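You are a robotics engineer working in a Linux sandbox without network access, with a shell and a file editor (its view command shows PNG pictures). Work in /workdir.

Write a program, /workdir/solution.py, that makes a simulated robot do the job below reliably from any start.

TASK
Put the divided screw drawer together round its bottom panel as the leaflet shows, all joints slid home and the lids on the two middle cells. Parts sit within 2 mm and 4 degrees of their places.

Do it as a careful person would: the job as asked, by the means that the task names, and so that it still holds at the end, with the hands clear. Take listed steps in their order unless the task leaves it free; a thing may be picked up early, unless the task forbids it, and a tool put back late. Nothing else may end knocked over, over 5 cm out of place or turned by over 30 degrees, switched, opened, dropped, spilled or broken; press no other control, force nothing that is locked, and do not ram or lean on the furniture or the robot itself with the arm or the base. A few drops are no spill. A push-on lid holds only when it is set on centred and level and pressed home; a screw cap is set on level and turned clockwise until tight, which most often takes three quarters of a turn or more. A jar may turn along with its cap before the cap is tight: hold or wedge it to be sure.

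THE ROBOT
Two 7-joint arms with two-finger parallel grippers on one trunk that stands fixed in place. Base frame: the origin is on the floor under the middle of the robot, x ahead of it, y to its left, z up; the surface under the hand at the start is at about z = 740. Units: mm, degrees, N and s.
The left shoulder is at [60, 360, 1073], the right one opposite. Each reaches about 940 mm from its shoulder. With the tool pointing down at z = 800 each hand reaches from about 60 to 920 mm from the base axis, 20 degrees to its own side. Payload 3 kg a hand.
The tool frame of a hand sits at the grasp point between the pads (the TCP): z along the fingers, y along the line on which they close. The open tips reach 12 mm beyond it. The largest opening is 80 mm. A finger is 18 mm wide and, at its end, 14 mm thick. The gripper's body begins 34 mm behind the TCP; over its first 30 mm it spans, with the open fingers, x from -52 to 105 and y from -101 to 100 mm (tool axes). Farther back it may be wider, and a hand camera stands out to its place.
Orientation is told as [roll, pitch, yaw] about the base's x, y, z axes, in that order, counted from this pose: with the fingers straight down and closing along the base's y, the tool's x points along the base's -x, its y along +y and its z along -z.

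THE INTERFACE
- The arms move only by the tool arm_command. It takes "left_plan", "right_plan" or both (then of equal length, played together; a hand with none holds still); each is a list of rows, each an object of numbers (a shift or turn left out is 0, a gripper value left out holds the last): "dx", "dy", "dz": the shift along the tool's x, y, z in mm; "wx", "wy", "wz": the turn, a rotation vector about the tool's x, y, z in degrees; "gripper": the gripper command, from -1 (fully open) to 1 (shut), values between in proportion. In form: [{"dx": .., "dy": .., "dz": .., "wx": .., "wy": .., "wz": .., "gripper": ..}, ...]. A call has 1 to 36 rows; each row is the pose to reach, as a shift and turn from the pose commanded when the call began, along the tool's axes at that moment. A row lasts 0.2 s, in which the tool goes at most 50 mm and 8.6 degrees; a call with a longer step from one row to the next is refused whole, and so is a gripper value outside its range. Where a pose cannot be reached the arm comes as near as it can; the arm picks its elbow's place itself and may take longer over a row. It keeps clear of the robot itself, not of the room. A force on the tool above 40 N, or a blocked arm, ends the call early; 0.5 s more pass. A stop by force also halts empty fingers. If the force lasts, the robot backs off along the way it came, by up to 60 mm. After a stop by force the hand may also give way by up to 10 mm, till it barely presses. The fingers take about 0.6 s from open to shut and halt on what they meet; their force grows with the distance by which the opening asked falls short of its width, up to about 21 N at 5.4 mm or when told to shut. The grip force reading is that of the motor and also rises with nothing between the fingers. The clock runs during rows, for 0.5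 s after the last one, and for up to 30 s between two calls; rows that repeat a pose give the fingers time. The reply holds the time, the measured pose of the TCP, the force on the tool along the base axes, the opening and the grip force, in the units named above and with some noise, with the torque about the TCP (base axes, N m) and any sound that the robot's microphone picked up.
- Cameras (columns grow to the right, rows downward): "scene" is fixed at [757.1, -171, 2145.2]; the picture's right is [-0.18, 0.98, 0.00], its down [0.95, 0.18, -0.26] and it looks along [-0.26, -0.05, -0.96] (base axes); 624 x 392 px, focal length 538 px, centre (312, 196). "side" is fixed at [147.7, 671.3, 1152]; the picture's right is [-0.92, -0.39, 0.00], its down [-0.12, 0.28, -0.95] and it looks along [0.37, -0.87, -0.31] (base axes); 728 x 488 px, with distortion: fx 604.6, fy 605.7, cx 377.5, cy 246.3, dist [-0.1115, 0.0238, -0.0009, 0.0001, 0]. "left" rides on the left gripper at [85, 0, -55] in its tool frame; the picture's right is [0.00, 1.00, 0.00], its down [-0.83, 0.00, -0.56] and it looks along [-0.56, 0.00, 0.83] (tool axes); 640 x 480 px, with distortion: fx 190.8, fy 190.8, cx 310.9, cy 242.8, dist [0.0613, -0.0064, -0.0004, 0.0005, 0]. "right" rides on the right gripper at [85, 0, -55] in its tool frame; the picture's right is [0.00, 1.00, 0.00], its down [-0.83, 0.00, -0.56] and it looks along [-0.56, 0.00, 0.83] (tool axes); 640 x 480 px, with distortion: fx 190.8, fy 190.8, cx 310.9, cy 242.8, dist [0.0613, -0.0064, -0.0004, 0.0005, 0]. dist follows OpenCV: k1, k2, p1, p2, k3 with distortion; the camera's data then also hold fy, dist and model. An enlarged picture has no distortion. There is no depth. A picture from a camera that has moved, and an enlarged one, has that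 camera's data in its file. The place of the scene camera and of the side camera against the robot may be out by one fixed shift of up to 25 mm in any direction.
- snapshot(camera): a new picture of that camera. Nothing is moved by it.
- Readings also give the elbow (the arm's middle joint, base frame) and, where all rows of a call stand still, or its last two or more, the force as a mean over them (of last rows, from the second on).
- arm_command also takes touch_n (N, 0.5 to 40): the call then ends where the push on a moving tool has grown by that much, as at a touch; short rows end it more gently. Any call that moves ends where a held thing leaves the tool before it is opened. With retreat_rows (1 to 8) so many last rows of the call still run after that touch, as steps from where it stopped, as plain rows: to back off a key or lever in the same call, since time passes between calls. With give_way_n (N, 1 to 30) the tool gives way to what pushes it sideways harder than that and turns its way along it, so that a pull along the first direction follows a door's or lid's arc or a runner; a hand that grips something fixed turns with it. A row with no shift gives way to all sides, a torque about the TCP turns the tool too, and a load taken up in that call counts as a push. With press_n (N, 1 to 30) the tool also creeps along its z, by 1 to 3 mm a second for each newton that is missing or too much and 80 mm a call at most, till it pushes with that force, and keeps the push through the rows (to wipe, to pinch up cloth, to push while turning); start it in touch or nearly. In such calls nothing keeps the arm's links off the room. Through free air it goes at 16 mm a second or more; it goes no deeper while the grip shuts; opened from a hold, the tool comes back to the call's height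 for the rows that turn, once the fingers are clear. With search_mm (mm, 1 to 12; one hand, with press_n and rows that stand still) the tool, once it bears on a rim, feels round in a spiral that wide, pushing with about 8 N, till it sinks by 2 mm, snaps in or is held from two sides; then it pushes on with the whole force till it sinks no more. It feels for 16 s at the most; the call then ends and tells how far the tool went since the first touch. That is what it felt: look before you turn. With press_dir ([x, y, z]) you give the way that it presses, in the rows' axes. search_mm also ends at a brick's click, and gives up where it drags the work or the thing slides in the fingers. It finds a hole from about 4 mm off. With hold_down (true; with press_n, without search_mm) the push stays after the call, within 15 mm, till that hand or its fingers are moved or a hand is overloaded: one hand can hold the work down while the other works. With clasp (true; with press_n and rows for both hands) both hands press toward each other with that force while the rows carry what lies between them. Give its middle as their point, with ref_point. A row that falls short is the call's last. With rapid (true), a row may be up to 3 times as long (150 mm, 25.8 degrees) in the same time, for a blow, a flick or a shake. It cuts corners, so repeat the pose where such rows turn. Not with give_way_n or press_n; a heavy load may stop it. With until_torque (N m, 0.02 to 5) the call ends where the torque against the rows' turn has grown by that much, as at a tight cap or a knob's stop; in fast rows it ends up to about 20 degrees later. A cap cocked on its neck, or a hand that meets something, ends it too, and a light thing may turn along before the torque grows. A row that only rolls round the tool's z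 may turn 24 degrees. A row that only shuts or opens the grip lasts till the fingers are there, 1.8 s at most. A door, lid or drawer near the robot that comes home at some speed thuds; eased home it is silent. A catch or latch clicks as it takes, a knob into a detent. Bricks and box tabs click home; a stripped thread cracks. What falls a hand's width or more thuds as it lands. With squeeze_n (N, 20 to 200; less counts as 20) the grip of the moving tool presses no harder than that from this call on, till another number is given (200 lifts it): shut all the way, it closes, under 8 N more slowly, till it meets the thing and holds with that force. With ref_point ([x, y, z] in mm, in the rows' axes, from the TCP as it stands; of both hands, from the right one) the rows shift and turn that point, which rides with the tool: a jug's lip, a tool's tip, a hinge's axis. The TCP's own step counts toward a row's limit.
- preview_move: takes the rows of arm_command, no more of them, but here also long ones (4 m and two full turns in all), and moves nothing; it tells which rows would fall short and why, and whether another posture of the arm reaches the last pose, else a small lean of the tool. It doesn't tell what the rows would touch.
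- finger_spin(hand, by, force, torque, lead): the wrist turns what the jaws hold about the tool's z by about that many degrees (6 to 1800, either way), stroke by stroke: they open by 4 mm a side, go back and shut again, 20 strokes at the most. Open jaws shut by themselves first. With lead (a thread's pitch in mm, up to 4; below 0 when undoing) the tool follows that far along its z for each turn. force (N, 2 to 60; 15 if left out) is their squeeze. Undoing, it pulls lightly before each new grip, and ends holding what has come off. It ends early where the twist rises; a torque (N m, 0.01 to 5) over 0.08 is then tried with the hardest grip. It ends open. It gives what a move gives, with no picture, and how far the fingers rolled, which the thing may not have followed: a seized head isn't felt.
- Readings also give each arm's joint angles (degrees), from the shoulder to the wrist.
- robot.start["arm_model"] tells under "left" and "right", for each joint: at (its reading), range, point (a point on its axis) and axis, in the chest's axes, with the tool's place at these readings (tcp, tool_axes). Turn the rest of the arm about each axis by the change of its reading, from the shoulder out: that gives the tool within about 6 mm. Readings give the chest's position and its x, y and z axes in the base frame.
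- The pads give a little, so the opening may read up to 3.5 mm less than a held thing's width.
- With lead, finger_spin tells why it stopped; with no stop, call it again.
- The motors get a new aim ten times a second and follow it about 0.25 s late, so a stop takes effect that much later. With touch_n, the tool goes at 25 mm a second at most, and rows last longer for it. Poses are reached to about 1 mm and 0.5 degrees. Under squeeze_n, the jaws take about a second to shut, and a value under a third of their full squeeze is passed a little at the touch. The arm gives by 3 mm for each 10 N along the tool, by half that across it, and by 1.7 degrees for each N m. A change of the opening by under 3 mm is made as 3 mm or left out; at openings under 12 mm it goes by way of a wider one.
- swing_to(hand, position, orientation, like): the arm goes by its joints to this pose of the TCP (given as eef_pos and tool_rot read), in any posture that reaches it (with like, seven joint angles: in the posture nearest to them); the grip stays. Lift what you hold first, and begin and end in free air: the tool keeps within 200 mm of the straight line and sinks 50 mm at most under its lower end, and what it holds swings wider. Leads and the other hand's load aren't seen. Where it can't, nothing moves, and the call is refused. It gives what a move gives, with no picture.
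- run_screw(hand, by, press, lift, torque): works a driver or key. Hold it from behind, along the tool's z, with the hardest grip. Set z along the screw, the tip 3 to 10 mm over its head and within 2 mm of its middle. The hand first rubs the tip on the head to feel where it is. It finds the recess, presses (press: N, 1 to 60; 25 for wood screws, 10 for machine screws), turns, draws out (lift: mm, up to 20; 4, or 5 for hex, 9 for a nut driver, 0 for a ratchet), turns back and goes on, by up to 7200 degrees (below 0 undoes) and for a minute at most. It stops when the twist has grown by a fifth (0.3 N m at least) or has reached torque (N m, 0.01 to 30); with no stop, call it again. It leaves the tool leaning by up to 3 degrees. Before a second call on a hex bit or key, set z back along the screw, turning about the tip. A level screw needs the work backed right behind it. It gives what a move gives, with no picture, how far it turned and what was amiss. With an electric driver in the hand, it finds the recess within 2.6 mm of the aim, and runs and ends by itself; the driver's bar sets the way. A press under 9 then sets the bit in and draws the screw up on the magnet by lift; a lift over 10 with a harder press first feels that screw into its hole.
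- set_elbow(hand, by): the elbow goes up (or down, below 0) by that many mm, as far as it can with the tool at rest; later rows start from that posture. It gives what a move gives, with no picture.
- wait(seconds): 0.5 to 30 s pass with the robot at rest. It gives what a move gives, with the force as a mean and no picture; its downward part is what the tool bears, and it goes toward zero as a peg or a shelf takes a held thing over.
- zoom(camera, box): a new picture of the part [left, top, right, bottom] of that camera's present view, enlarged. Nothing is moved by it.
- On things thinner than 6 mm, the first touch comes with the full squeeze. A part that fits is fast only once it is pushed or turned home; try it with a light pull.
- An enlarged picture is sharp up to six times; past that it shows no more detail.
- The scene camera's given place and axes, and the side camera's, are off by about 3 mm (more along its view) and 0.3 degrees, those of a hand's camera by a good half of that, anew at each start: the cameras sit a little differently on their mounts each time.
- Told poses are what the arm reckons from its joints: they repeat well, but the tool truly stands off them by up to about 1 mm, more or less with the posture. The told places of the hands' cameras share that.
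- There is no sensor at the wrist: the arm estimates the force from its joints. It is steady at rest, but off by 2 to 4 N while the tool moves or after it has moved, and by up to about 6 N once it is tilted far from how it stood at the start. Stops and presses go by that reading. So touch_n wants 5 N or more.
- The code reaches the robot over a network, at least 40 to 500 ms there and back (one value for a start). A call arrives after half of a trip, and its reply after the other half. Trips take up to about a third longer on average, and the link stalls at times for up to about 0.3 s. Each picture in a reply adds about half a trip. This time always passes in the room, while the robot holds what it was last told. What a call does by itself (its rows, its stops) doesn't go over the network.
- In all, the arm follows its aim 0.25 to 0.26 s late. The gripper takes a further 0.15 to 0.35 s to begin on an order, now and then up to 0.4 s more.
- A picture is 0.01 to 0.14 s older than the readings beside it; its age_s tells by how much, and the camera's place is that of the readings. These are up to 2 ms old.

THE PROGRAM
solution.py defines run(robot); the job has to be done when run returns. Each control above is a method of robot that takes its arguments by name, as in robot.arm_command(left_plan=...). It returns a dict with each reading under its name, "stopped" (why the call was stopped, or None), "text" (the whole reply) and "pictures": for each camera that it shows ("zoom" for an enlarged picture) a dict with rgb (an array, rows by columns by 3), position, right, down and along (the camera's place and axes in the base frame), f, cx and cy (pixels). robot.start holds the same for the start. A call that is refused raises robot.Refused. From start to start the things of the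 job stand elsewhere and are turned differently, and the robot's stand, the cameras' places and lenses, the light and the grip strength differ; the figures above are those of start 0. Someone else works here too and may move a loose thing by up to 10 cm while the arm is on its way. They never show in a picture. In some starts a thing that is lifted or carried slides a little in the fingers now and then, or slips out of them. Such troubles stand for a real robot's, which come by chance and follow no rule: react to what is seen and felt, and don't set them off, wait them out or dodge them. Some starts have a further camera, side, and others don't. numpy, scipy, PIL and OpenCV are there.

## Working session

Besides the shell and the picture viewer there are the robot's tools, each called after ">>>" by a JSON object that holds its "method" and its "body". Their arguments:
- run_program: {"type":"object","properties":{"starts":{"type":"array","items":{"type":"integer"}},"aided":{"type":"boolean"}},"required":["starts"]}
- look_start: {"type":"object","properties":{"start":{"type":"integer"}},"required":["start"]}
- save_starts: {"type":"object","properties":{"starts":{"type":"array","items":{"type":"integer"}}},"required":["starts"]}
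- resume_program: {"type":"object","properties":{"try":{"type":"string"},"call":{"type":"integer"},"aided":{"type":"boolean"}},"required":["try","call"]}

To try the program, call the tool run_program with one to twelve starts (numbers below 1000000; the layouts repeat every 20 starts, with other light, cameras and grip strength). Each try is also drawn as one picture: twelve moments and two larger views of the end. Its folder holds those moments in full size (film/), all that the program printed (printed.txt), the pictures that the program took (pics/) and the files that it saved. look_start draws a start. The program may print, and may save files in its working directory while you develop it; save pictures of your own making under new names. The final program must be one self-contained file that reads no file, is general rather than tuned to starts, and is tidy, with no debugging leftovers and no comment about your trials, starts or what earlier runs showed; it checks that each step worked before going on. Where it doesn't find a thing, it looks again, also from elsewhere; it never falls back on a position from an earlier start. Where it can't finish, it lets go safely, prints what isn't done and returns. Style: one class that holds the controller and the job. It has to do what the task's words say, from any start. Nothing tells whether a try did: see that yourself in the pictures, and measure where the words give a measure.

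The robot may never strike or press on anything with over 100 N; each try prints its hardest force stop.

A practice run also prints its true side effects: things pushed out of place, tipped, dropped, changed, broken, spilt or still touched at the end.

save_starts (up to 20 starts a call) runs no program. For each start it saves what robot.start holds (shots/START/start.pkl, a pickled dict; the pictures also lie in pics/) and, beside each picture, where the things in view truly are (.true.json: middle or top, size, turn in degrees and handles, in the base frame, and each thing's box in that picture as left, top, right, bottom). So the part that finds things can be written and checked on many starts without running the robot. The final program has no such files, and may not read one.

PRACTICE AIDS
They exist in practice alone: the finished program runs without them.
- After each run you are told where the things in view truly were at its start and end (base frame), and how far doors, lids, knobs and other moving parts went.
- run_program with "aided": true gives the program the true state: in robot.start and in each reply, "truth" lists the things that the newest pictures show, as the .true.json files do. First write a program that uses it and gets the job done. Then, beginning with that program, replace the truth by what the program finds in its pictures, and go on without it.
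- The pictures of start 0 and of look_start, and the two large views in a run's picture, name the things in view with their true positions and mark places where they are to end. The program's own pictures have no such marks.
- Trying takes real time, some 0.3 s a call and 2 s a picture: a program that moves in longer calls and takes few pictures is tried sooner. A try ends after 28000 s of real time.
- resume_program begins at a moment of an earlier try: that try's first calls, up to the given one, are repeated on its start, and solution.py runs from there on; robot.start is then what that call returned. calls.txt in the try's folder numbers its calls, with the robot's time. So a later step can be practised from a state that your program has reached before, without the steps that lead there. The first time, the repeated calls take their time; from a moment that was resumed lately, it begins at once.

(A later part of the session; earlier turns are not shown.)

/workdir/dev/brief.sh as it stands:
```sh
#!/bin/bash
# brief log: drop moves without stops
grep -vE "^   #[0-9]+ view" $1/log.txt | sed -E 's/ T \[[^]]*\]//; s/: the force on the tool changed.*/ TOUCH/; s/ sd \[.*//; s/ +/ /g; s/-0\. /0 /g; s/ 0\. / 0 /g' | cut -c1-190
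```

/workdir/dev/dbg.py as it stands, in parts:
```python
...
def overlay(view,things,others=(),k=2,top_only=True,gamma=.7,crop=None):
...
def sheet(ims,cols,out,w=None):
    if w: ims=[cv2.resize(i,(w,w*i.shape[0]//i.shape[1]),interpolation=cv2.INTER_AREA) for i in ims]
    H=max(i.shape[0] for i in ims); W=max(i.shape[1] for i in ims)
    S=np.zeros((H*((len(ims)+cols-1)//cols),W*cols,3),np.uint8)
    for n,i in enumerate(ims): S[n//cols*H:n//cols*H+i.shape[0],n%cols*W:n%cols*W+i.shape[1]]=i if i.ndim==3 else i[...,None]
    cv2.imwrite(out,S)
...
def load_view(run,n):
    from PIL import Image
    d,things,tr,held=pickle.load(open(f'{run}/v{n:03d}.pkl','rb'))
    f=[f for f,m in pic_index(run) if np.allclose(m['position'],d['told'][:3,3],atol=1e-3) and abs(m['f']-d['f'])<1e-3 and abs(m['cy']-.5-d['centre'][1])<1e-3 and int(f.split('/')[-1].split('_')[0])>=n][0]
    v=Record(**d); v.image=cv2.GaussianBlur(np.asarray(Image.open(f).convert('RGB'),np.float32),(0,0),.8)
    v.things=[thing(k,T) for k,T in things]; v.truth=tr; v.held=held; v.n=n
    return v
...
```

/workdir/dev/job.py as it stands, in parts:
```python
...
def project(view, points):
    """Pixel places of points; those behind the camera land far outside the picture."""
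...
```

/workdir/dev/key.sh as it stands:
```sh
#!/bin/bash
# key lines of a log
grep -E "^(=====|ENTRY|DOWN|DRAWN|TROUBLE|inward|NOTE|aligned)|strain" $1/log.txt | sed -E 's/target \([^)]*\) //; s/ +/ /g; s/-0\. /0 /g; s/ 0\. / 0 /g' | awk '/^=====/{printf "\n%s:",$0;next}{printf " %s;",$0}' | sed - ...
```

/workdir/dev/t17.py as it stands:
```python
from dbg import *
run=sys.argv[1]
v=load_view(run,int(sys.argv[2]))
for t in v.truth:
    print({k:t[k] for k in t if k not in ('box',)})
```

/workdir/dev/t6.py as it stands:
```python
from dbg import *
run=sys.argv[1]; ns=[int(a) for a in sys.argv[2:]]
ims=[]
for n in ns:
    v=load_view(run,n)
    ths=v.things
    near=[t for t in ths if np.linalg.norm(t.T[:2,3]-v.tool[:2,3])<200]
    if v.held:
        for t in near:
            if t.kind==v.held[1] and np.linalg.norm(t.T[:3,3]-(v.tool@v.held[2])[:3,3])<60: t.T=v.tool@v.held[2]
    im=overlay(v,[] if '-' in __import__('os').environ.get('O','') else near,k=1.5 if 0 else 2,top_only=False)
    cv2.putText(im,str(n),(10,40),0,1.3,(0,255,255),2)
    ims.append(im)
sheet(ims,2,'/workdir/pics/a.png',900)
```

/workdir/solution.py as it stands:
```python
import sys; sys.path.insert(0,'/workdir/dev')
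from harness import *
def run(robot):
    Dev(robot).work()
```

View /workdir/runs/024_start23/film.png

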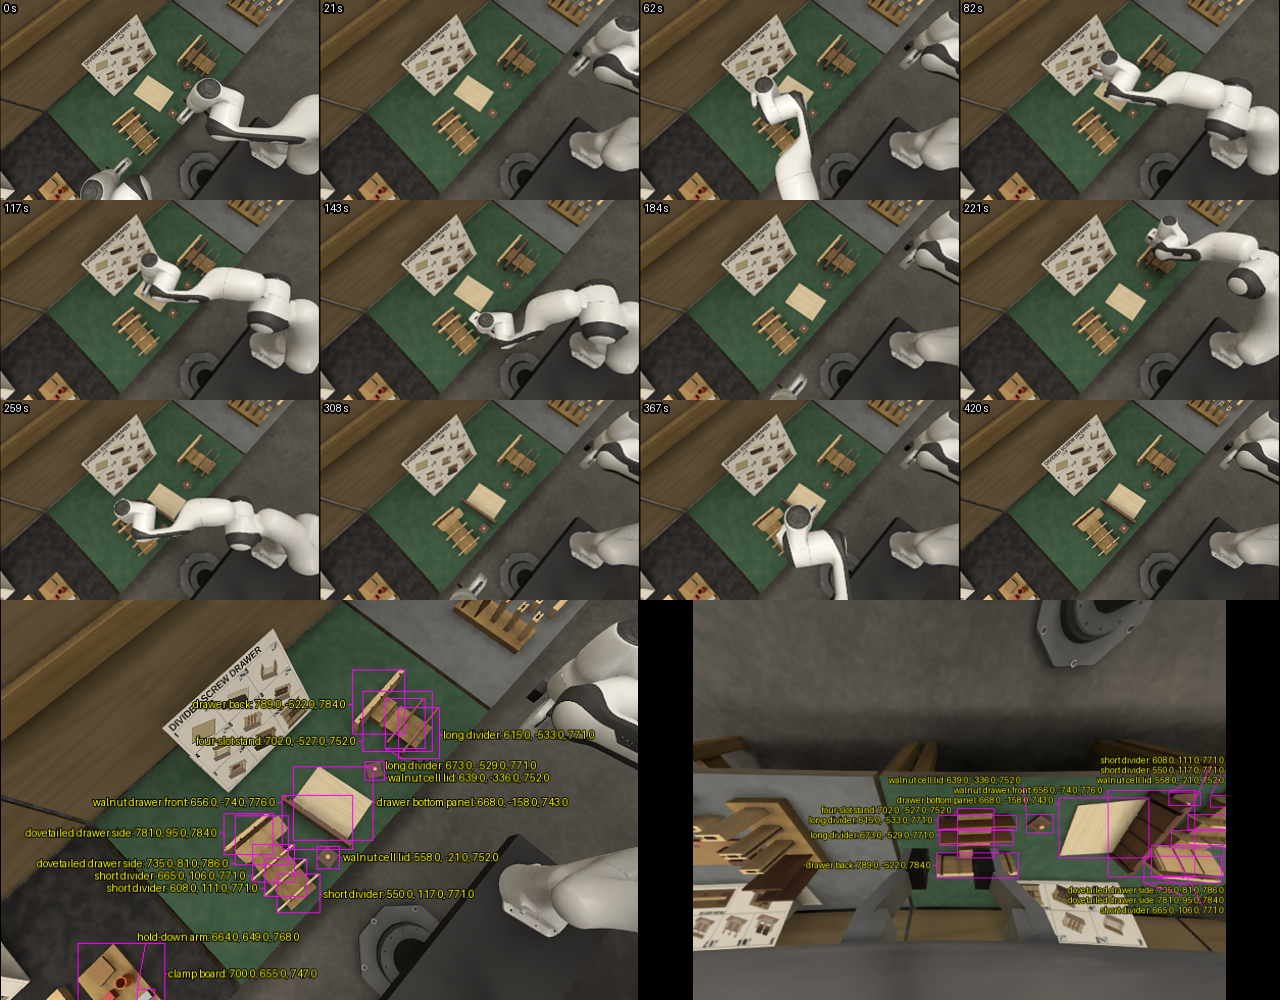

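```bash
cd /workdir && grep -il "left the tool\|slipped\|SLIP" runs/*/*.txt; for f in $(grep -il "left the tool\|slipped\|SLIP" runs/*/printed.txt); do echo == $f; grep -i -B2 -A1 "left the tool\|slipped\|SLIP" $f | cut -c1-200 | head -12; done; head -c 600 runs/024_start23/calls.txt
```

```text
runs/009_start20/printed.txt
runs/009_start23/printed.txt
runs/009_start25/printed.txt
runs/009_start26/printed.txt
runs/016_start15/log.txt
runs/016_start15/printed.txt
runs/024_start23/log.txt
runs/024_start23/printed.txt
== runs/009_start20/printed.txt
== long div 0 [ 447. -443.  771.]
gap 5.1 44.5
STOPPED stopped in row 14 (right hand): the held thing left the tool; the commanded pose is now the measured one
carry 174.2 [479.4, -79.6, 928.7] [-0.1, -0.1, -66.0] F [-0.6, -1.3, 1.2] T [0.33, -0.16, 0.06] 0.0 34.6 stopped in row 14 (right hand): the held thing left the tool; the commanded pose is now th |  [
clock: 174.2
--
chest axes: [[1.0, 0.0, 0.0], [0.0, 1.0, -0.0001], [0.0, 0.0001, 1.0]]
heard: thud
stopped in row 14 (right hand): the held thing left the tool; the commanded pose is now the measured one
held [  22.6 -379.4 -138.7] -40.0 0 0.0
== runs/009_start23/printed.txt
== drawer side 1 [781.  95. 784.]
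gap 11.8 23.3
STOPPED stopped in row 5 (left hand): the held thing left the tool; the commanded pose is now the measured one
lift 75.0 [780.9, 95.1, 893.4] [0.3, -0.1, -94.9] F [-0.5, -0.5, -0.2] T [0.16, -0.07, -0.12] 0.0 17.8 stopped in row 5 (left hand): the held thing left the tool; the commanded pose is now the  |  []
clock: 75.0
--
chest position: [-0.1, 0.1, 1073.1]
chest axes: [[1.0, 0.0, 0.0], [0.0, 1.0, 0.0], [0.0, 0.0, 1.0]]
stopped in row 5 (left hand): the held thing left the tool; the commanded pose is now the measured one
held [ 243.   181.3 -120.3] -40.0 0 0.0
--
gap 12.3 22.9
== runs/009_start25/printed.txt
== lid 0 [359. -99. 752.]
gap 12.8 30.1
STOPPED stopped in row 5 (right hand): the held thing left the tool; the commanded pose is now the measured one
lift 217.6 [359.5, -100.3, 842.6] [-0.3, -0.1, -0.2] F [-0.1, -1.6, -1.6] T [0.21, 0.13, 0.12] 0.0 21.4 stopped in row 5 (right hand): the held thing left the tool; the commanded pose is now the |  []
clock: 217.6
--
chest position: [0.2, 0.1, 1073.1]
chest axes: [[1.0, 0.0, -0.0002], [0.0, 1.0, 0.0], [0.0002, 0.0, 1.0]]
stopped in row 5 (right hand): the held thing left the tool; the commanded pose is now the measured one
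held [-121.9  -20.1 -164.7] -43.0 0 0.0
== runs/009_start26/printed.txt
== drawer back 0 [ 616. -286.  784.]
gap 16.0 31.1
STOPPED stopped in row 6 (right hand): the held thing left the tool; the commanded pose is now the measured one
lift 81.3 [615.2, -285.9, 912.8] [0.1, 0.3, -99.0] F [-1.7, -1.3, -0.9] T [0.05, -0.24, -0.2] 0.0 24.2 stopped in row 6 (right hand): the held thing left the tool; the commanded pose is now the |  []
clock: 81.3
--
chest position: [-0.2, 0.1, 1073.0]
chest axes: [[1.0, 0.0001, 0.0003], [-0.0001, 1.0, 0.0], [-0.0003, 0.0, 1.0]]
stopped in row 6 (right hand): the held thing left the tool; the commanded pose is now the measured one
held [ 148.2 -207.  -117.9] -40.0 31 0.0
--
gap 12.6 30.8
== runs/016_start15/printed.txt
  File "/workdir/dev/job.py", line 639, in play
    raise Trouble(stop)
job.Trouble: stopped in row 1 (right hand): the held thing left the tool; the commanded pose is now the measured one
== runs/024_start23/printed.txt
front: stopped in row 1 (right hand): the force on the tool passed its limit at 40 N (the readings are from after the stop); the commanded pose is now the measured one
left side: the part slipped out of the fingers
left side: the part is not where it was
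1 3.7 s arm_command
2 5.8 s arm_command
3 6.1 s snapshot
4 8.8 s arm_command
5 9.1 s snapshot
6 13.5 s arm_command
7 17.3 s arm_command
8 17.6 s snapshot
9 21.2 s arm_command
10 21.5 s snapshot
11 49.6 s arm_command
12 55.4 s arm_command
13 55.8 s zoom
14 59.1 s arm_command
15 59.4 s zoom
16 61.8 s arm_command
17 62.2 s zoom
18 65.7 s arm_command
19 66.0 s zoom
20 69.9 s arm_command
21 70.2 s zoom
22 72.4 s arm_command
23 76.5 s arm_command
24 81.6 s arm_command
25 82.0 s zoom
26 85.2 s arm_command
27 85.5 s zoom
28 88.1 s arm_command
29 88.4 s zoom
30 92.3 s arm_command
31 92.7 s zoom
32 95.8
```

```bash
cd /workdir/dev && export OMP_NUM_THREADS=1 && grep -A12 "left the tool" ../runs/024_start23/log.txt | grep "#" | cut -c1-120; python t17.py ../runs/024_start23 113 2>/dev/null| grep -i "side\|five" | cut -c1-220; ls ../runs/024_start23/v1[01]*.pkl | tr '\n' ' '; ls ../runs/009_start26/pics | wc -l; grep -B3 -A8 "Flat\|flat" ../runs/016_start15/solution.py | head -60
```

```text
   #107 arm_c r t267 [720.2, 67.0, 900.0] [0.1, 0.2, 84.9] F [0.4, 0.1, 1.5] T [0.12, 0.16, -0.09] g 0.0  stopped in row
   #108 arm_c r t269 [720.5, 67.2, 915.0] [0.0, 0.2, 84.9] F [-0.7, -0.5, 1.0] T [0.25, 0.13, -0.08] g 24.0    
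   #109 arm_c r t270 [720.6, 67.1, 979.9] [0.0, 0.1, 84.9] F [0.5, 1.3, 0.2] T [-0.04, 0.16, -0.06] g 24.0    
   #110 arm_c r t275 [399.1, -600.5, 1060.3] [0.2, 0.0, 0.0] F [-0.1, 1.2, 0.5] T [-0.01, 0.11, 0.01] g 24.0    
   #111 arm_c l t278 [419.3, 239.7, 1079.7] [0.0, 0.2, -0.2] F [-0.2, -0.1, -0.5] T [0.06, -0.01, -0.22] g 80.0    
   #112 view left f191
   #113 arm_c l t281 [558.6, 19.4, 1080.0] [0.1, 0.3, -0.2] F [1.2, -1.7, -0.6] T [0.21, 0.12, -0.22] g 80.0    
../runs/024_start23/v102.pkl ../runs/024_start23/v112.pkl ../runs/024_start23/v114.pkl ../runs/024_start23/v117.pkl ../runs/024_start23/v119.pkl 64
```

```bash
cd /workdir/dev && export OMP_NUM_THREADS=1 && python t17.py ../runs/024_start23 114 | grep -i "side\|five" | cut -c1-220; python - <<'EOF'
from dbg import *
ims=[]
for n in (102,112,114,117):
    v=load_view('../runs/024_start23',n)
    im=overlay(v,[],k=4 if n>102 else 1)
    if n>102:
        u,w=(project(v,np.array([735,81,786.]))*4).astype(int); im=im[max(w-150,0):w+150,max(u-200,0):u+200]
    ims.append(im)
sheet(ims,2,'/workdir/pics/a.png',700)
EOF
cat ../runs/016_start15/solution.py | head -50
```

```text
{'name': 'dovetailed drawer side', 'centre': [735.0, 81.0, 786.0], 'size': [166.0, 12.0, 72.0], 'yaw': 85.0, 'tilt': 33, 'foot_top_z': [753.0, 820.0]}
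{'name': 'dovetailed drawer side', 'centre': [781.0, 95.0, 784.0], 'size': [166.0, 12.0, 72.0], 'yaw': 85.0, 'tilt': 0, 'foot_top_z': [748.0, 820.0]}
{'name': 'five-slot stand', 'centre': [665.0, 106.0, 752.0], 'size': [100.0, 282.0, 24.0], 'yaw': -95.0, 'tilt': 0, 'foot_top_z': [740.0, 764.0]}
import sys; sys.path.insert(0,'/workdir/dev')
from harness import *
def run(robot):
    j=Dev(robot); h='right'
    j.park('left'); j.travel(h,pose(500,-150,915)@DOWN,0)
    def pan():
        j.robot.snapshot(camera=h); return [t for t in truth_things(j.truth) if t.kind=='panel'][0].T
    P=pan(); home=P[:2,3].copy()
    W=((1,0),(-1,0),(0,1),(0,-1))
    # corner pinch
    for way,depth in zip(W+W,(14,14,14,14,24,24,24,24)):
        c=min(product((-1,1),(-1,1)),key=lambda c:apply(P,(107.5*c[0],81*c[1],0))@(1,.3,0))
        T=P@pose(107.5*c[0],81*c[1],10.5,np.degrees(np.arctan2(-c[1],-c[0])))@pose(depth)@DOWN
        j.travel(h,raised(T,20),70); j.move(h,T,shift=4)
        j.play(h,[j.aim[h]]*8,0,squeeze_n=20); g=j.gap[h]
        try: j.shift(h,(24*way[0],24*way[1],0),3); e=''
        except Trouble as x: e=str(x)[:17]
        g2=j.gap[h]; j.grip(h,70); j.shift(h,(0,0,90),10); Q=pan()
        j.out('NOTE pinch',way,depth,g,g2,'moved',Q[:2,3]-P[:2,3],'%.0f'%wrap(yaw_of(Q)-yaw_of(P)),e); P=Q
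    # edge push
    for skew in (0,25):
        k=min(range(4),key=lambda k:apply(P@pose(yaw=90*k),(-1,0,0))[1]-P[1,3]); E=P@pose(yaw=90*k); d=(107.5,81)[k%2]
        T=E@pose(-d-15,-d*np.tan(np.radians(skew))*.7,10.5,0)@DOWN
        if abs(wrist_turn(h,T))>150: T=T@pose(yaw=180)
        j.travel(h,raised(T,20),80); j.move(h,T,shift=4)
        way=E[:3,:3]@(np.cos(np.radians(skew)),np.sin(np.radians(skew)),0)
        j.shift(h,50*way,4); f=j.force[h]; j.shift(h,-6*way,3); j.shift(h,(0,0,90),10); Q=pan()
        j.out('NOTE push',50*way,f,'moved',Q[:2,3]-P[:2,3],'%.0f'%wrap(yaw_of(Q)-yaw_of(P))); P=Q
    j.out('NOTE total',P[:2,3]-home)
    j.rise(h,950)
```

View /workdir/pics/a.png

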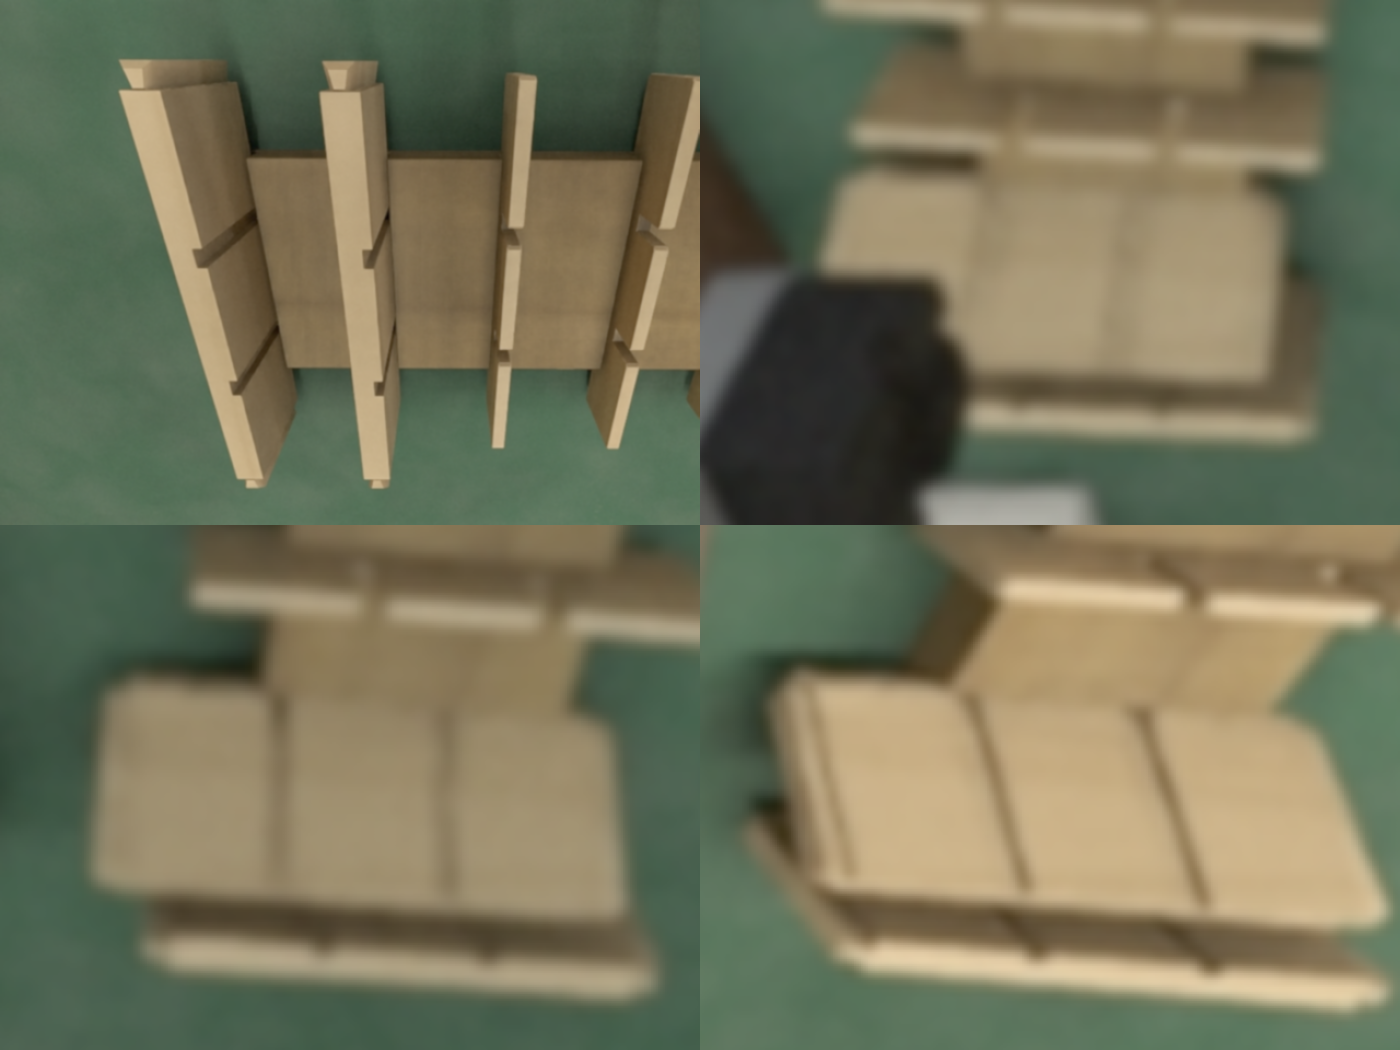

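```bash
cd /workdir && for s in 20 25 2 10; do echo "## $s"; bash dev/key.sh runs/024_start$s | grep -E "^(long|lid)" | cut -c1-900 | head -5; done
```

```text
## 20
long divider 1: strain 0.58; strain 0.52; aligned [-0.12 0.06 -0.28 -0.12 0.18 -0.29]; ENTRY [ 0.97 -0.29 -2.18 0.97 -0.7 -2.56]; DOWN [12.03 -0.6 19.92 6.58 -1.33 67.69] 50.86; strain 0.58; aligned [-0.29 -0.03 0.67 -0.29 0.13 0.16]; ENTRY [-0.62 0.06 -5.66 -0.62 0.06 -6.23]; DOWN [-0.87 0.12 0.09 -0.88 0.27 -1.59] -1.04;
long divider 2: strain 0.22; strain 0.24; aligned [-0.38 0.04 -0.68 -0.38 0.14 -0.02]; ENTRY [ 0.68 -0.45 -4.64 0.66 -0.09 -2.26]; DOWN [13. -0.54 13.62 6.33 -1.13 66.38] 47.59; strain 0.24; aligned [ 0.1 -0.05 -0.07 0.1 0 -0.29]; ENTRY [-0.62 -0.14 -3.62 -0.62 0.15 -4.43]; DOWN [-0.72 -0.03 -0.52 -0.72 0.17 -1.33] -1.06;
lid 1: strain 0.15; strain 0.14; aligned [ 0 -0.16 0.41 0 -0.15 0.52]; ENTRY [-0.83 -0.44 -3.46 -0.91 -0.8 -6.33]; DOWN [-0.17 -0.49 -0.56 -0.17 -0.63 -0.6 ] -0.58;
lid 2: strain 0.11; strain 0.15; aligned [0.02 0.18 0.2 0.02 0.12 0.26]; ENTRY [ 0.68 -0.06 -4.27 0.68 -0.2 -3.98]; DOWN [ 1.58 0.56 -0.77 1.55 0.06 1.15] 0.12;
## 25
long divider 1: strain 0.01; strain 0.06; aligned [ 0.25 -0.01 0.91 0.25 0.15 -0.07]; ENTRY [ 1.19 0.02 -5.26 1.17 0.13 -2.26]; DOWN [11.47 0.23 15.86 5.99 0.46 63.76] 46.36; strain 0.12; aligned [ 0.09 0.08 -0.48 0.09 0.07 -0.33]; ENTRY [ 0.26 0.03 -6.01 0.26 0.35 -4.3 ]; DOWN [ 1.01 -0.21 -1.24 1.01 0.19 -1.01] -1.09;
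long divider 2: strain 0.02; strain 0.01; aligned [0 0.08 0.06 0 0.11 -0.35]; ENTRY [ 1.23 0.04 -7.22 1.17 -0.11 -2.13]; DOWN [13.14 -0.47 14.51 6.62 -0.74 66.7 ] 47.55; strain 0.05; aligned [ 0.15 0.13 0.22 0.14 -0.21 -0.15]; ENTRY [ 1.19 -0.8 -5.69 1.18 -0.63 -4.31]; DOWN [ 0.53 -1.1 -0.88 0.53 -1.22 -1.35] -1.19;
lid 1: strain 0.17; strain 0.16; aligned [ 0.06 -0.27 0.3 0.06 -0.27 0.33]; ENTRY [ 2.32 2.54 -5.51 2.3 2.02 -4.06]; DOWN [2.14 2.36 1.31 2.11 1.91 3.09] 2.24; DOWN [2. 2.51 1.29 1.98 1.88 2.39] 1.85; DOWN [2.55 2.49 1.52 2.53 2.1 2.79] 2.15; DOWN [2.3 2.68 1.37 2.29 2.19 2.51] 1.94; strain 0.10; aligned [-0.15 -0.08 -0.02 -0.15 0.15 -0.05]; ENTRY [ 0.59 0.65 -4.43 0.58 0.89 -4.02]; DOWN [0.66 1.46 1.26 0.65 1.28 2.08] 1.69;
lid 2: strain 0.39; strain 0.35; aligned [ 0.08 -0.05 0.24 0.08 -0.15 0.26]; ENTRY [-0.13 0.56 -4.05 -0.14 -0.49 -4.94]; DOWN [ 0.19 0.08 -0.7 0.18 -0.53 -1.46] -1.08;
## 2
long divider 1: strain 0.30; strain 0.30; aligned [-0.14 -0.09 0.28 -0.14 0.21 0.39]; ENTRY [-0.06 0.24 -5.28 -0.06 -0.15 -4.63]; DOWN [-0.31 0.31 -1.05 -0.31 0.29 -1.51] -1.35;
long divider 2: strain 0.17; strain 0.23; aligned [-0.06 0.02 0.15 -0.06 0.2 0.49]; ENTRY [ 0.55 -0.33 -5.27 0.54 -0.11 -3.96]; DOWN [-0.38 -0.29 -1.26 -0.39 0.31 -1.79] -1.61;
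lid 1: strain 0.22; strain 0.14; aligned [-0.19 0.15 0.08 -0.19 -0.06 0.17]; ENTRY [ 0.18 1.01 -4.79 0.18 1.15 -4.11]; DOWN [-0.37 0.22 -0.69 -0.37 0.3 -0.48] -0.60;
lid 2: strain 0.15; strain 0.15; aligned [-0.19 0.12 -0.34 -0.2 0.02 -0.5 ]; ENTRY [-0.77 -4.54 -1.76 -0.91 -2.1 -4.56]; DOWN [-0.85 -7.61 5.94 -1.49 -2.33 -0.22] 2.43; strain 0.13; aligned [-0.39 -0.11 0.27 -0.39 -0.2 0.27]; ENTRY [ 0.82 -0.69 -0.4 0.78 -0.93 1.41]; strain 0.05; aligned [-0.02 0.14 0.69 -0.02 0.27 0.55]; ENTRY [-1.18 -3.27 -1.91 -1.19 -2.78 -2.44]; DOWN [-0.46 -5.04 4.54 -0.47 -4.48 4.02] 3.87; DOWN [-0.92 -7.83 4.6 -0.94 -6.99 3.56] 2.96; DOWN [-0.49 -8.1 4.09 -0.52 -6.81 2.67] 2.17; DOWN [-0.55 -8.75 4.07 -0.59 -7.23 2.45] 1.90; strain 0.24; aligned [-0.13 -0.18 -0.55 -0.13 -0.29 -0.62]; ENTRY [-0.17 -2.01 -4.31 -0.17 -1.94 -4.22]; DOWN [ 0.74 -1.54 2.23 0.74 -1.88 1.93] 1.89; DOWN [ 0.71 -2.23 2.96 0.71 -2.71 2.51] 2.52; DOWN [ 0.63 -1.45 2.25 0.63 -1.36 1.35] 1.64;
## 10
long divider 1: strain 0.08; strain 0.07; aligned [ 0.39 -0.09 -0.37 0.39 -0.06 -0.28]; ENTRY [ 0.19 -0.51 -4.1 0.19 -0.32 -4.19]; DOWN [-0.54 -0.54 -2.24 -0.54 -0.34 -1.97] -2.07; TROUBLE it does not sit in its place;
long divider 1: strain 0.49; strain 0.57; aligned [-0.35 -0.05 0.34 -0.35 -0.02 -0.28]; ENTRY [-0.24 0.12 -5.09 -0.24 -0.28 -4.44]; DOWN [-0.37 0.5 47.85 -0.96 0 32.02] 37.21; strain 0.62; aligned [ 0.23 -0.06 0.14 0.23 0.04 -0.02]; ENTRY [-1.43 0.17 1.19 -1.54 0.26 -5.58]; strain 0.63; aligned [ 0.39 -0.3 -0.83 0.39 -0.06 -0.13]; ENTRY [-0.07 -0.81 -3.08 -0.07 -0.32 -3.09]; DOWN [-0.1 0.16 -2.88 -0.1 0.69 -2.15] -2.39; TROUBLE it does not sit in its place;
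long divider 1: strain 0.04; strain 0.05; aligned [ 0.29 0.17 -0.19 0.29 0.01 -0.47]; ENTRY [ 0.35 0.77 -4.07 0.34 -0.44 -2.9 ]; DOWN [ 0.13 0.48 -3.66 0.12 0.38 -1.75] -2.39; TROUBLE it does not sit in its place;
long divider 1: strain 0.14; strain 0.25; aligned [ 0 0.07 0.08 0 -0.17 0.37]; ENTRY [ 1.11 -0.26 -7.06 1.09 -0.59 -4.49]; DOWN [ 0.7 -0.92 -5.2 0.67 -0.87 -1.52] -2.75; TROUBLE it does not sit in its place;
long divider 1: strain 0.34; strain 0.40; aligned [ 0.13 -0.11 -0.53 0.13 0.16 0.1 ]; ENTRY [-0.21 -0.18 -3.88 -0.21 -0.46 -3.39]; DOWN [-0.73 -0.23 -3.18 -0.73 -0.15 -2.69] -2.85; TROUBLE it does not sit in its place;
```

```bash
cd /workdir && bash dev/brief.sh runs/024_start25 | awk '/===== long divider 1/{p=1} p&&/DOWN/{print;exit} p' | grep -v "^miss" | cut -c1-150; awk '/===== long divider 1/{p=1} p&&/DOWN/{exit} p' runs/024_start25/log.txt | grep view
```

```text
===== long divider 1
 #294 arm_c r t561 [518.6, -514.2, 915.0] [-0.1, -0.4, 87.3] F [-0.5, -2.0, -0.1] g 22.6 
 #295 arm_c r t562 [519.8, -513.5, 912.9] [-0.1, -0.2, 87.1] F [-0.3, -2.4, -1.0] g 22.6 
fit ['long'] sup 0.90 m0.90 n434 step [-1.54 -2.89 0 0 0 -0.05]
 #297 arm_c r t564 [513.9, -551.8, 832.7] [-0.1, -0.3, 87.1] F [-0.1, -1.7, -2.1] g 22.6 
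 #298 arm_c r t567 [514.2, -551.6, 788.1] [-0.1, -0.3, 87.1] F [-0.4, -1.6, 0.4] g 22.6 {'touch_n': 12} 
 #299 arm_c r t569 [514.3, -551.6, 788.2] [-0.1, -0.2, 87.0] F [0.4, -1.6, 0.6] g 5.4 
 #300 arm_c r t570 [513.5, -551.3, 811.6] [-0.1, -0.2, 87.1] F [-1.1, -2.2, -2.6] g 5.4 
 #301 arm_c r t572 [513.9, -552.0, 914.3] [0.0, -0.2, 87.1] F [-0.6, -2.7, -1.7] g 5.4 
 #302 arm_c r t576 [496.6, -152.4, 914.1] [-0.3, -0.1, 23.3] F [0.6, -1.9, -1.8] g 5.4 
 #303 arm_c r t577 [496.6, -153.0, 874.2] [-0.2, -0.2, 23.3] F [-0.7, -0.8, -0.6] g 5.4 
fit sup 0.88 m0.86 n293 step [ 0.44 0.66 0.59 0 -0.89 -0.08]
wider sup 0.88 m0.87 n291 step [ 5.62 0.66 -10.32 0 -0.93 -0.09]
in hand [ 0.68 0.66 0.79 0 -0.69 -0.08]
fit ['panel', 'front', 'side', 'side', 'back', 'short', 'short', 'short'] sup 0.88 m0.88 n1935 step [-0.2 0.15 -0.37 0 0 0.01]
target (527.63 -139.97 769.00 | y-156.76 p0.00 r0.00) strain 0.01
 #306 arm_c r t582 [497.6, -154.2, 857.0] [0.3, 0.4, 23.3] F [-2.0, -2.2, -1.1] g 5.4 
fit sup 0.88 m0.85 n307 step [-0.07 0.39 0.65 0 -0.17 -0.02]
in hand [ 0.6 1.05 1.45 0 -0.87 -0.1 ]
fit ['panel', 'front', 'side', 'side', 'back', 'short', 'short', 'short'] sup 0.88 m0.88 n1615 step [-0.13 -0.22 -0.43 0 0 -0.01]
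fit ['side'] sup 0.86 m0.87 n21 step [ 0 0.07 0 0 0 0.01]
fit ['side'] sup 0.92 m0.92 n231 step [ 0.07 0.05 0 0 0 0.02]
target (527.66 -139.76 769.00 | y-156.74 p0.00 r0.00) strain 0.06
 #309 arm_c r t585 [497.4, -154.1, 855.6] [-0.2, 0.9, 23.3] F [-1.4, -2.3, -1.0] g 5.4 
 #310 arm_c r t586 [497.3, -153.7, 855.6] [0.1, 0.9, 22.9] F [-0.5, -1.4, -2.1] g 5.4 
 #311 arm_c r t588 [497.4, -153.6, 856.5] [0.1, 1.0, 22.9] F [-0.7, -2.4, -3.4] g 5.4 
 #312 arm_c r t589 [497.7, -154.4, 856.3] [0.1, 1.0, 23.4] F [-1.0, -2.2, -2.5] g 5.4 
 #313 arm_c r t591 [497.5, -154.0, 856.0] [0.1, 1.1, 22.9] F [-1.5, -1.6, -1.7] g 5.4 
 #314 arm_c r t592 [497.9, -153.9, 856.0] [0.1, 0.6, 23.2] F [-0.5, -1.1, -1.8] g 5.4 
 #315 arm_c r t594 [497.4, -153.7, 856.6] [0.1, 0.6, 23.2] F [-0.4, -0.6, -1.7] g 5.4 
 #316 arm_c r t595 [496.7, -153.9, 856.2] [0.2, 0.7, 23.2] F [-0.9, -0.3, -1.1] g 5.4 
 #317 arm_c r t597 [497.8, -154.5, 855.7] [0.1, 0.7, 23.2] F [-0.8, -0.9, -0.7] g 5.4 
 #318 arm_c r t598 [497.1, -154.6, 855.7] [0.2, 0.7, 23.2] F [-1.4, -1.7, -0.8] g 5.4 
 #319 arm_c r t600 [497.1, -154.3, 856.2] [0.2, 0.6, 23.2] F [-1.3, -2.2, -1.9] g 5.4 
aligned [ 0.25 -0.01 0.91 0.25 0.15 -0.07]
 #320 arm_c r t602 [497.0, -154.0, 849.9] [0.1, 1.0, 23.2] F [-0.6, -1.5, 1.7] g 5.4 {'touch_n': 14} 
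fit sup 0.87 m0.85 n301 step [ 0.18 -0.23 -0.24 0 0.68 0.02]
in hand [ 0.8 0.82 1.2 0 -0.19 -0.09]
ENTRY [ 1.19 0.02 -5.26 1.17 0.13 -2.26]
 #323 arm_c r t606 [498.5, -153.7, 833.3] [0.1, 0.6, 23.3] F [-1.7, -2.8, -0.7] g 5.5 {'touch_n': 10} stopped in row 11 (right hand) TOUCH
fit sup 0.87 m0.84 n341 step [-0.53 0.05 -0.14 0.03 12.65 0.08]
in hand [ 0.51 0.87 0.85 0.02 12.46 0 ]
DOWN [11.47 0.23 15.86 5.99 0.46 63.76] 46.36
   #296 view right f356
   #304 view right f344
   #305 view right f450
   #307 view right f344
   #308 view right f450
   #321 view right f344
   #322 view right f450
   #324 view right f344
   #325 view right f450
```

```bash
cd /workdir/dev && export OMP_NUM_THREADS=1 && O=- python t6.py ../runs/024_start25 307 321 324 322
```

```text
(no output)
```

View /workdir/pics/a.png

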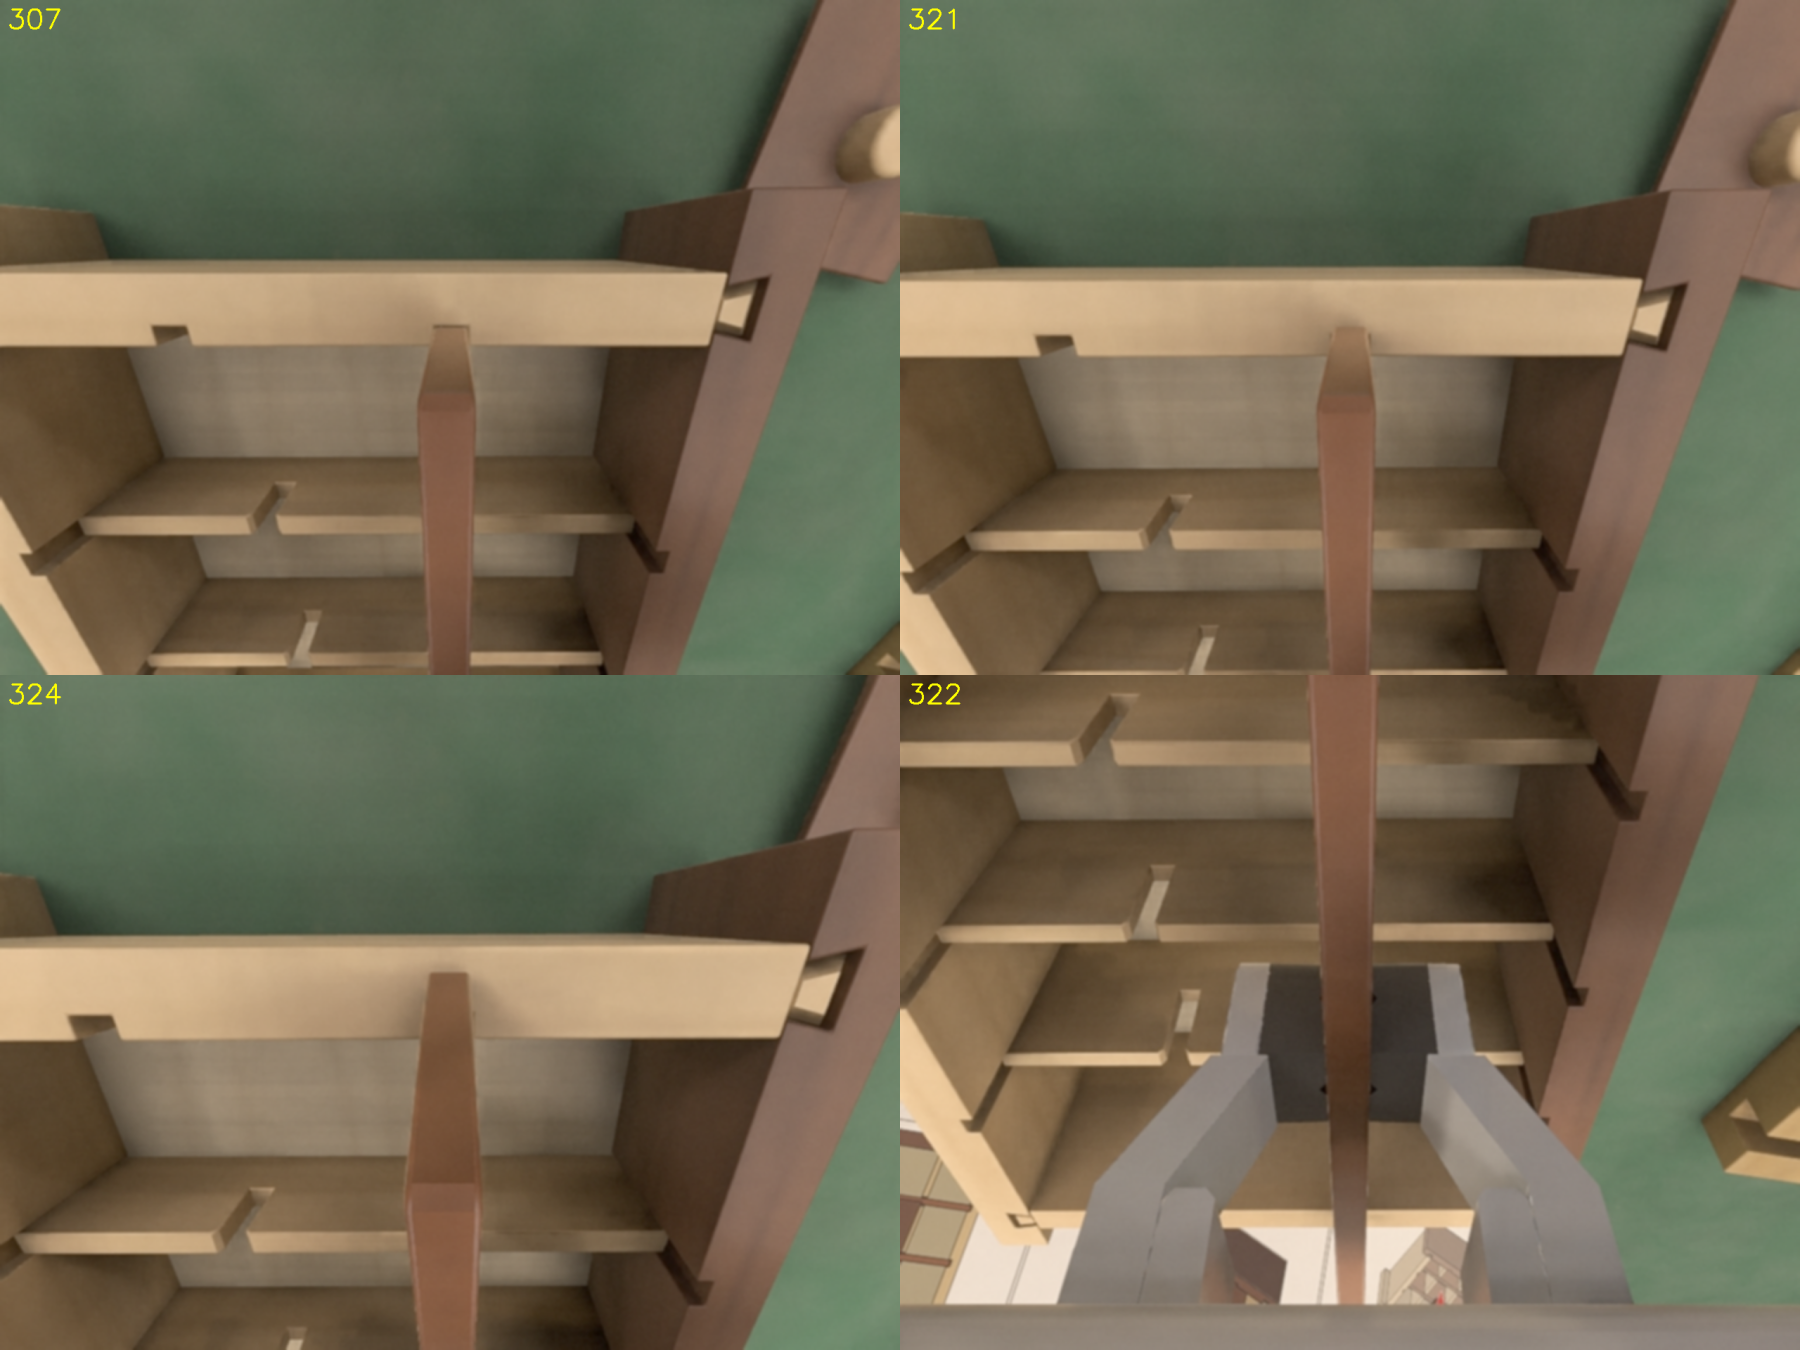

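```bash
cd /workdir && awk '/===== lid 2/{p=1} p&&/DOWN/{print;exit} p' runs/024_start2/log.txt | grep -v "^miss" | sed -E 's/ T \[[^]]*\]//; s/ +/ /g; s/-0\. /0 /g; s/ 0\. / 0 /g' | cut -c1-170 | tail -42
```

```text
 #487 arm_c r t811 [620.2, -40.9, 810.1] [0.0, 0.1, 105.9] F [3.0, 0.2, 0.2] g 29.0 
 #488 arm_c r t813 [620.4, -40.6, 763.7] [0.0, 0.0, 106.0] F [0.9, -0.7, -0.3] g 29.0 {'touch_n': 12} 
 #489 arm_c r t815 [620.4, -40.6, 763.9] [0.0, 0.0, 106.0] F [1.1, -0.8, 0.0] g 12.5 
 #490 arm_c r t816 [619.8, -41.6, 788.2] [0.0, 0.1, 106.0] F [1.3, -0.9, -2.4] g 12.5 
 #491 arm_c r t818 [620.4, -40.7, 915.1] [0.0, 0.0, 106.0] F [1.6, -0.6, -1.0] g 12.5 
 #492 arm_c r t821 [437.5, -252.6, 915.1] [-0.2, -0.1, 65.6] F [1.3, -0.5, -1.0] g 12.5 
 #493 arm_c r t822 [436.7, -252.1, 837.8] [-0.1, 0.0, 65.6] F [0.6, -0.8, -0.1] g 12.5 
 #494 view right f749
fit sup 0.76 m0.77 n217 step [ 0.6 0.7 -0.22 -0.07 -2.66 0.25] sd [0.15 0.13 0.18 0.53 0.37 0.42]
wider sup 0.76 m0.77 n218 step [ 0.55 0.69 -1.23 -0.12 3.27 0.22] sd [0.17 0.14 0.16 0.49 0.37 0.46]
in hand [ 0.82 0.7 -0.81 -0.07 -2.66 0.18]
 #495 view right f450
fit ['panel', 'front', 'side', 'side', 'back', 'short', 'short', 'short', 'long', 'long', 'lid'] sup 0.90 m0.90 n747 step [ 0.44 0.02 0.05 0 0 0.02] sd [0.05 0.04 0.05 0 
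target (436.56 -253.59 797.50 | y-114.42 p0.00 r0.00) strain 0.15
 #496 arm_c r t829 [437.7, -252.9, 819.4] [0.0, 2.5, 65.6] F [1.0, -0.6, 1.5] g 12.5 
 #497 view right f749
fit sup 0.75 m0.76 n218 step [ 0.25 0.15 -0.33 -0.11 0.03 -0.08] sd [0.17 0.12 0.2 0.51 0.43 0.45]
in hand [ 1.07 0.84 -1.14 -0.18 -2.63 0.1 ]
 #498 view right f394
fit ['panel', 'front', 'side', 'side', 'back', 'short', 'short', 'short', 'long', 'long', 'lid'] sup 0.89 m0.89 n641 step [ 0.08 -0.02 0.02 0 0 0.02] sd [0.05 0.04 0.05 0
fit ['long'] sup 0.79 m0.79 n84 step [ 0 0.01 0 0 0. 0.01] sd [0.15 0.08 0 0. 0 0.06]
fit ['long'] sup 0.89 m0.89 n84 step [ 0 -0.03 0 0 0 0 ] sd [0.15 0.08 0 0. 0 0.06]
fit ['short'] sup 0.93 m0.93 n77 step [ 0 0.01 0 0. 0 -0.01] sd [0.15 0.08 0 0. 0 0.05]
fit ['short'] sup 0.91 m0.92 n249 step [0.04 0.01 0 0. 0 0. ] sd [0.09 0.04 0 0. 0 0.04]
target (436.51 -253.64 797.50 | y-114.39 p0.00 r0.00) strain 0.15
 #499 arm_c r t830 [437.9, -252.5, 818.0] [0.0, 2.5, 65.6] F [1.2, -1.5, 1.3] g 12.5 
 #500 arm_c r t831 [437.9, -252.6, 817.8] [0.0, 2.5, 65.6] F [2.1, -0.9, 0.7] g 12.5 
 #501 arm_c r t832 [437.4, -253.5, 817.7] [0.0, 2.5, 65.6] F [1.0, 0.6, 0.6] g 12.5 
 #502 arm_c r t834 [437.9, -253.7, 817.7] [0.0, 2.5, 65.6] F [1.6, -0.4, -0.5] g 12.5 
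 #503 arm_c r t835 [438.4, -252.4, 817.4] [0.0, 2.6, 65.6] F [2.0, -2.3, -0.7] g 12.5 
 #504 arm_c r t836 [437.6, -253.0, 817.4] [0.0, 2.5, 65.6] F [2.0, -0.2, -1.8] g 12.5 
aligned [-0.19 0.12 -0.34 -0.2 0.02 -0.5 ]
 #505 arm_c r t838 [437.3, -252.9, 811.6] [-0.1, 2.4, 65.6] F [3.8, 2.7, 1.3] g 12.5 {'touch_n': 14} 
 #506 view right f749
fit sup 0.85 m0.86 n178 step [ 1.64 -0.72 -0.29 -2.8 4.18 -3.03] sd [0.15 0.11 0.15 0.41 0.43 0.37]
in hand [ 2.67 0.01 -1.54 -3.04 1.56 -2.86]
ENTRY [-0.77 -4.54 -1.76 -0.91 -2.1 -4.56]
 #507 arm_c r t840 [437.5, -253.8, 809.0] [0.0, 2.5, 65.5] F [2.8, 0.5, 1.0] g 12.5 {'touch_n': 10} stopped in row 4 (right hand): the force on the tool changed by as muc
 #508 view right f749
fit sup 0.83 m0.82 n180 step [ 0.96 -0.36 -1.47 -3.49 -0.31 -3.4 ] sd [0.16 0.1 0.2 0.46 0.42 0.37]
in hand [ 3.63 -0.61 -2.99 -6.48 1.26 -6.31]
DOWN [-0.85 -7.61 5.94 -1.49 -2.33 -0.22] 2.43
```

```bash
cd /workdir/dev && export OMP_NUM_THREADS=1 && python t6.py ../runs/024_start2 497 498 506 508
```

```text
(no output)
```

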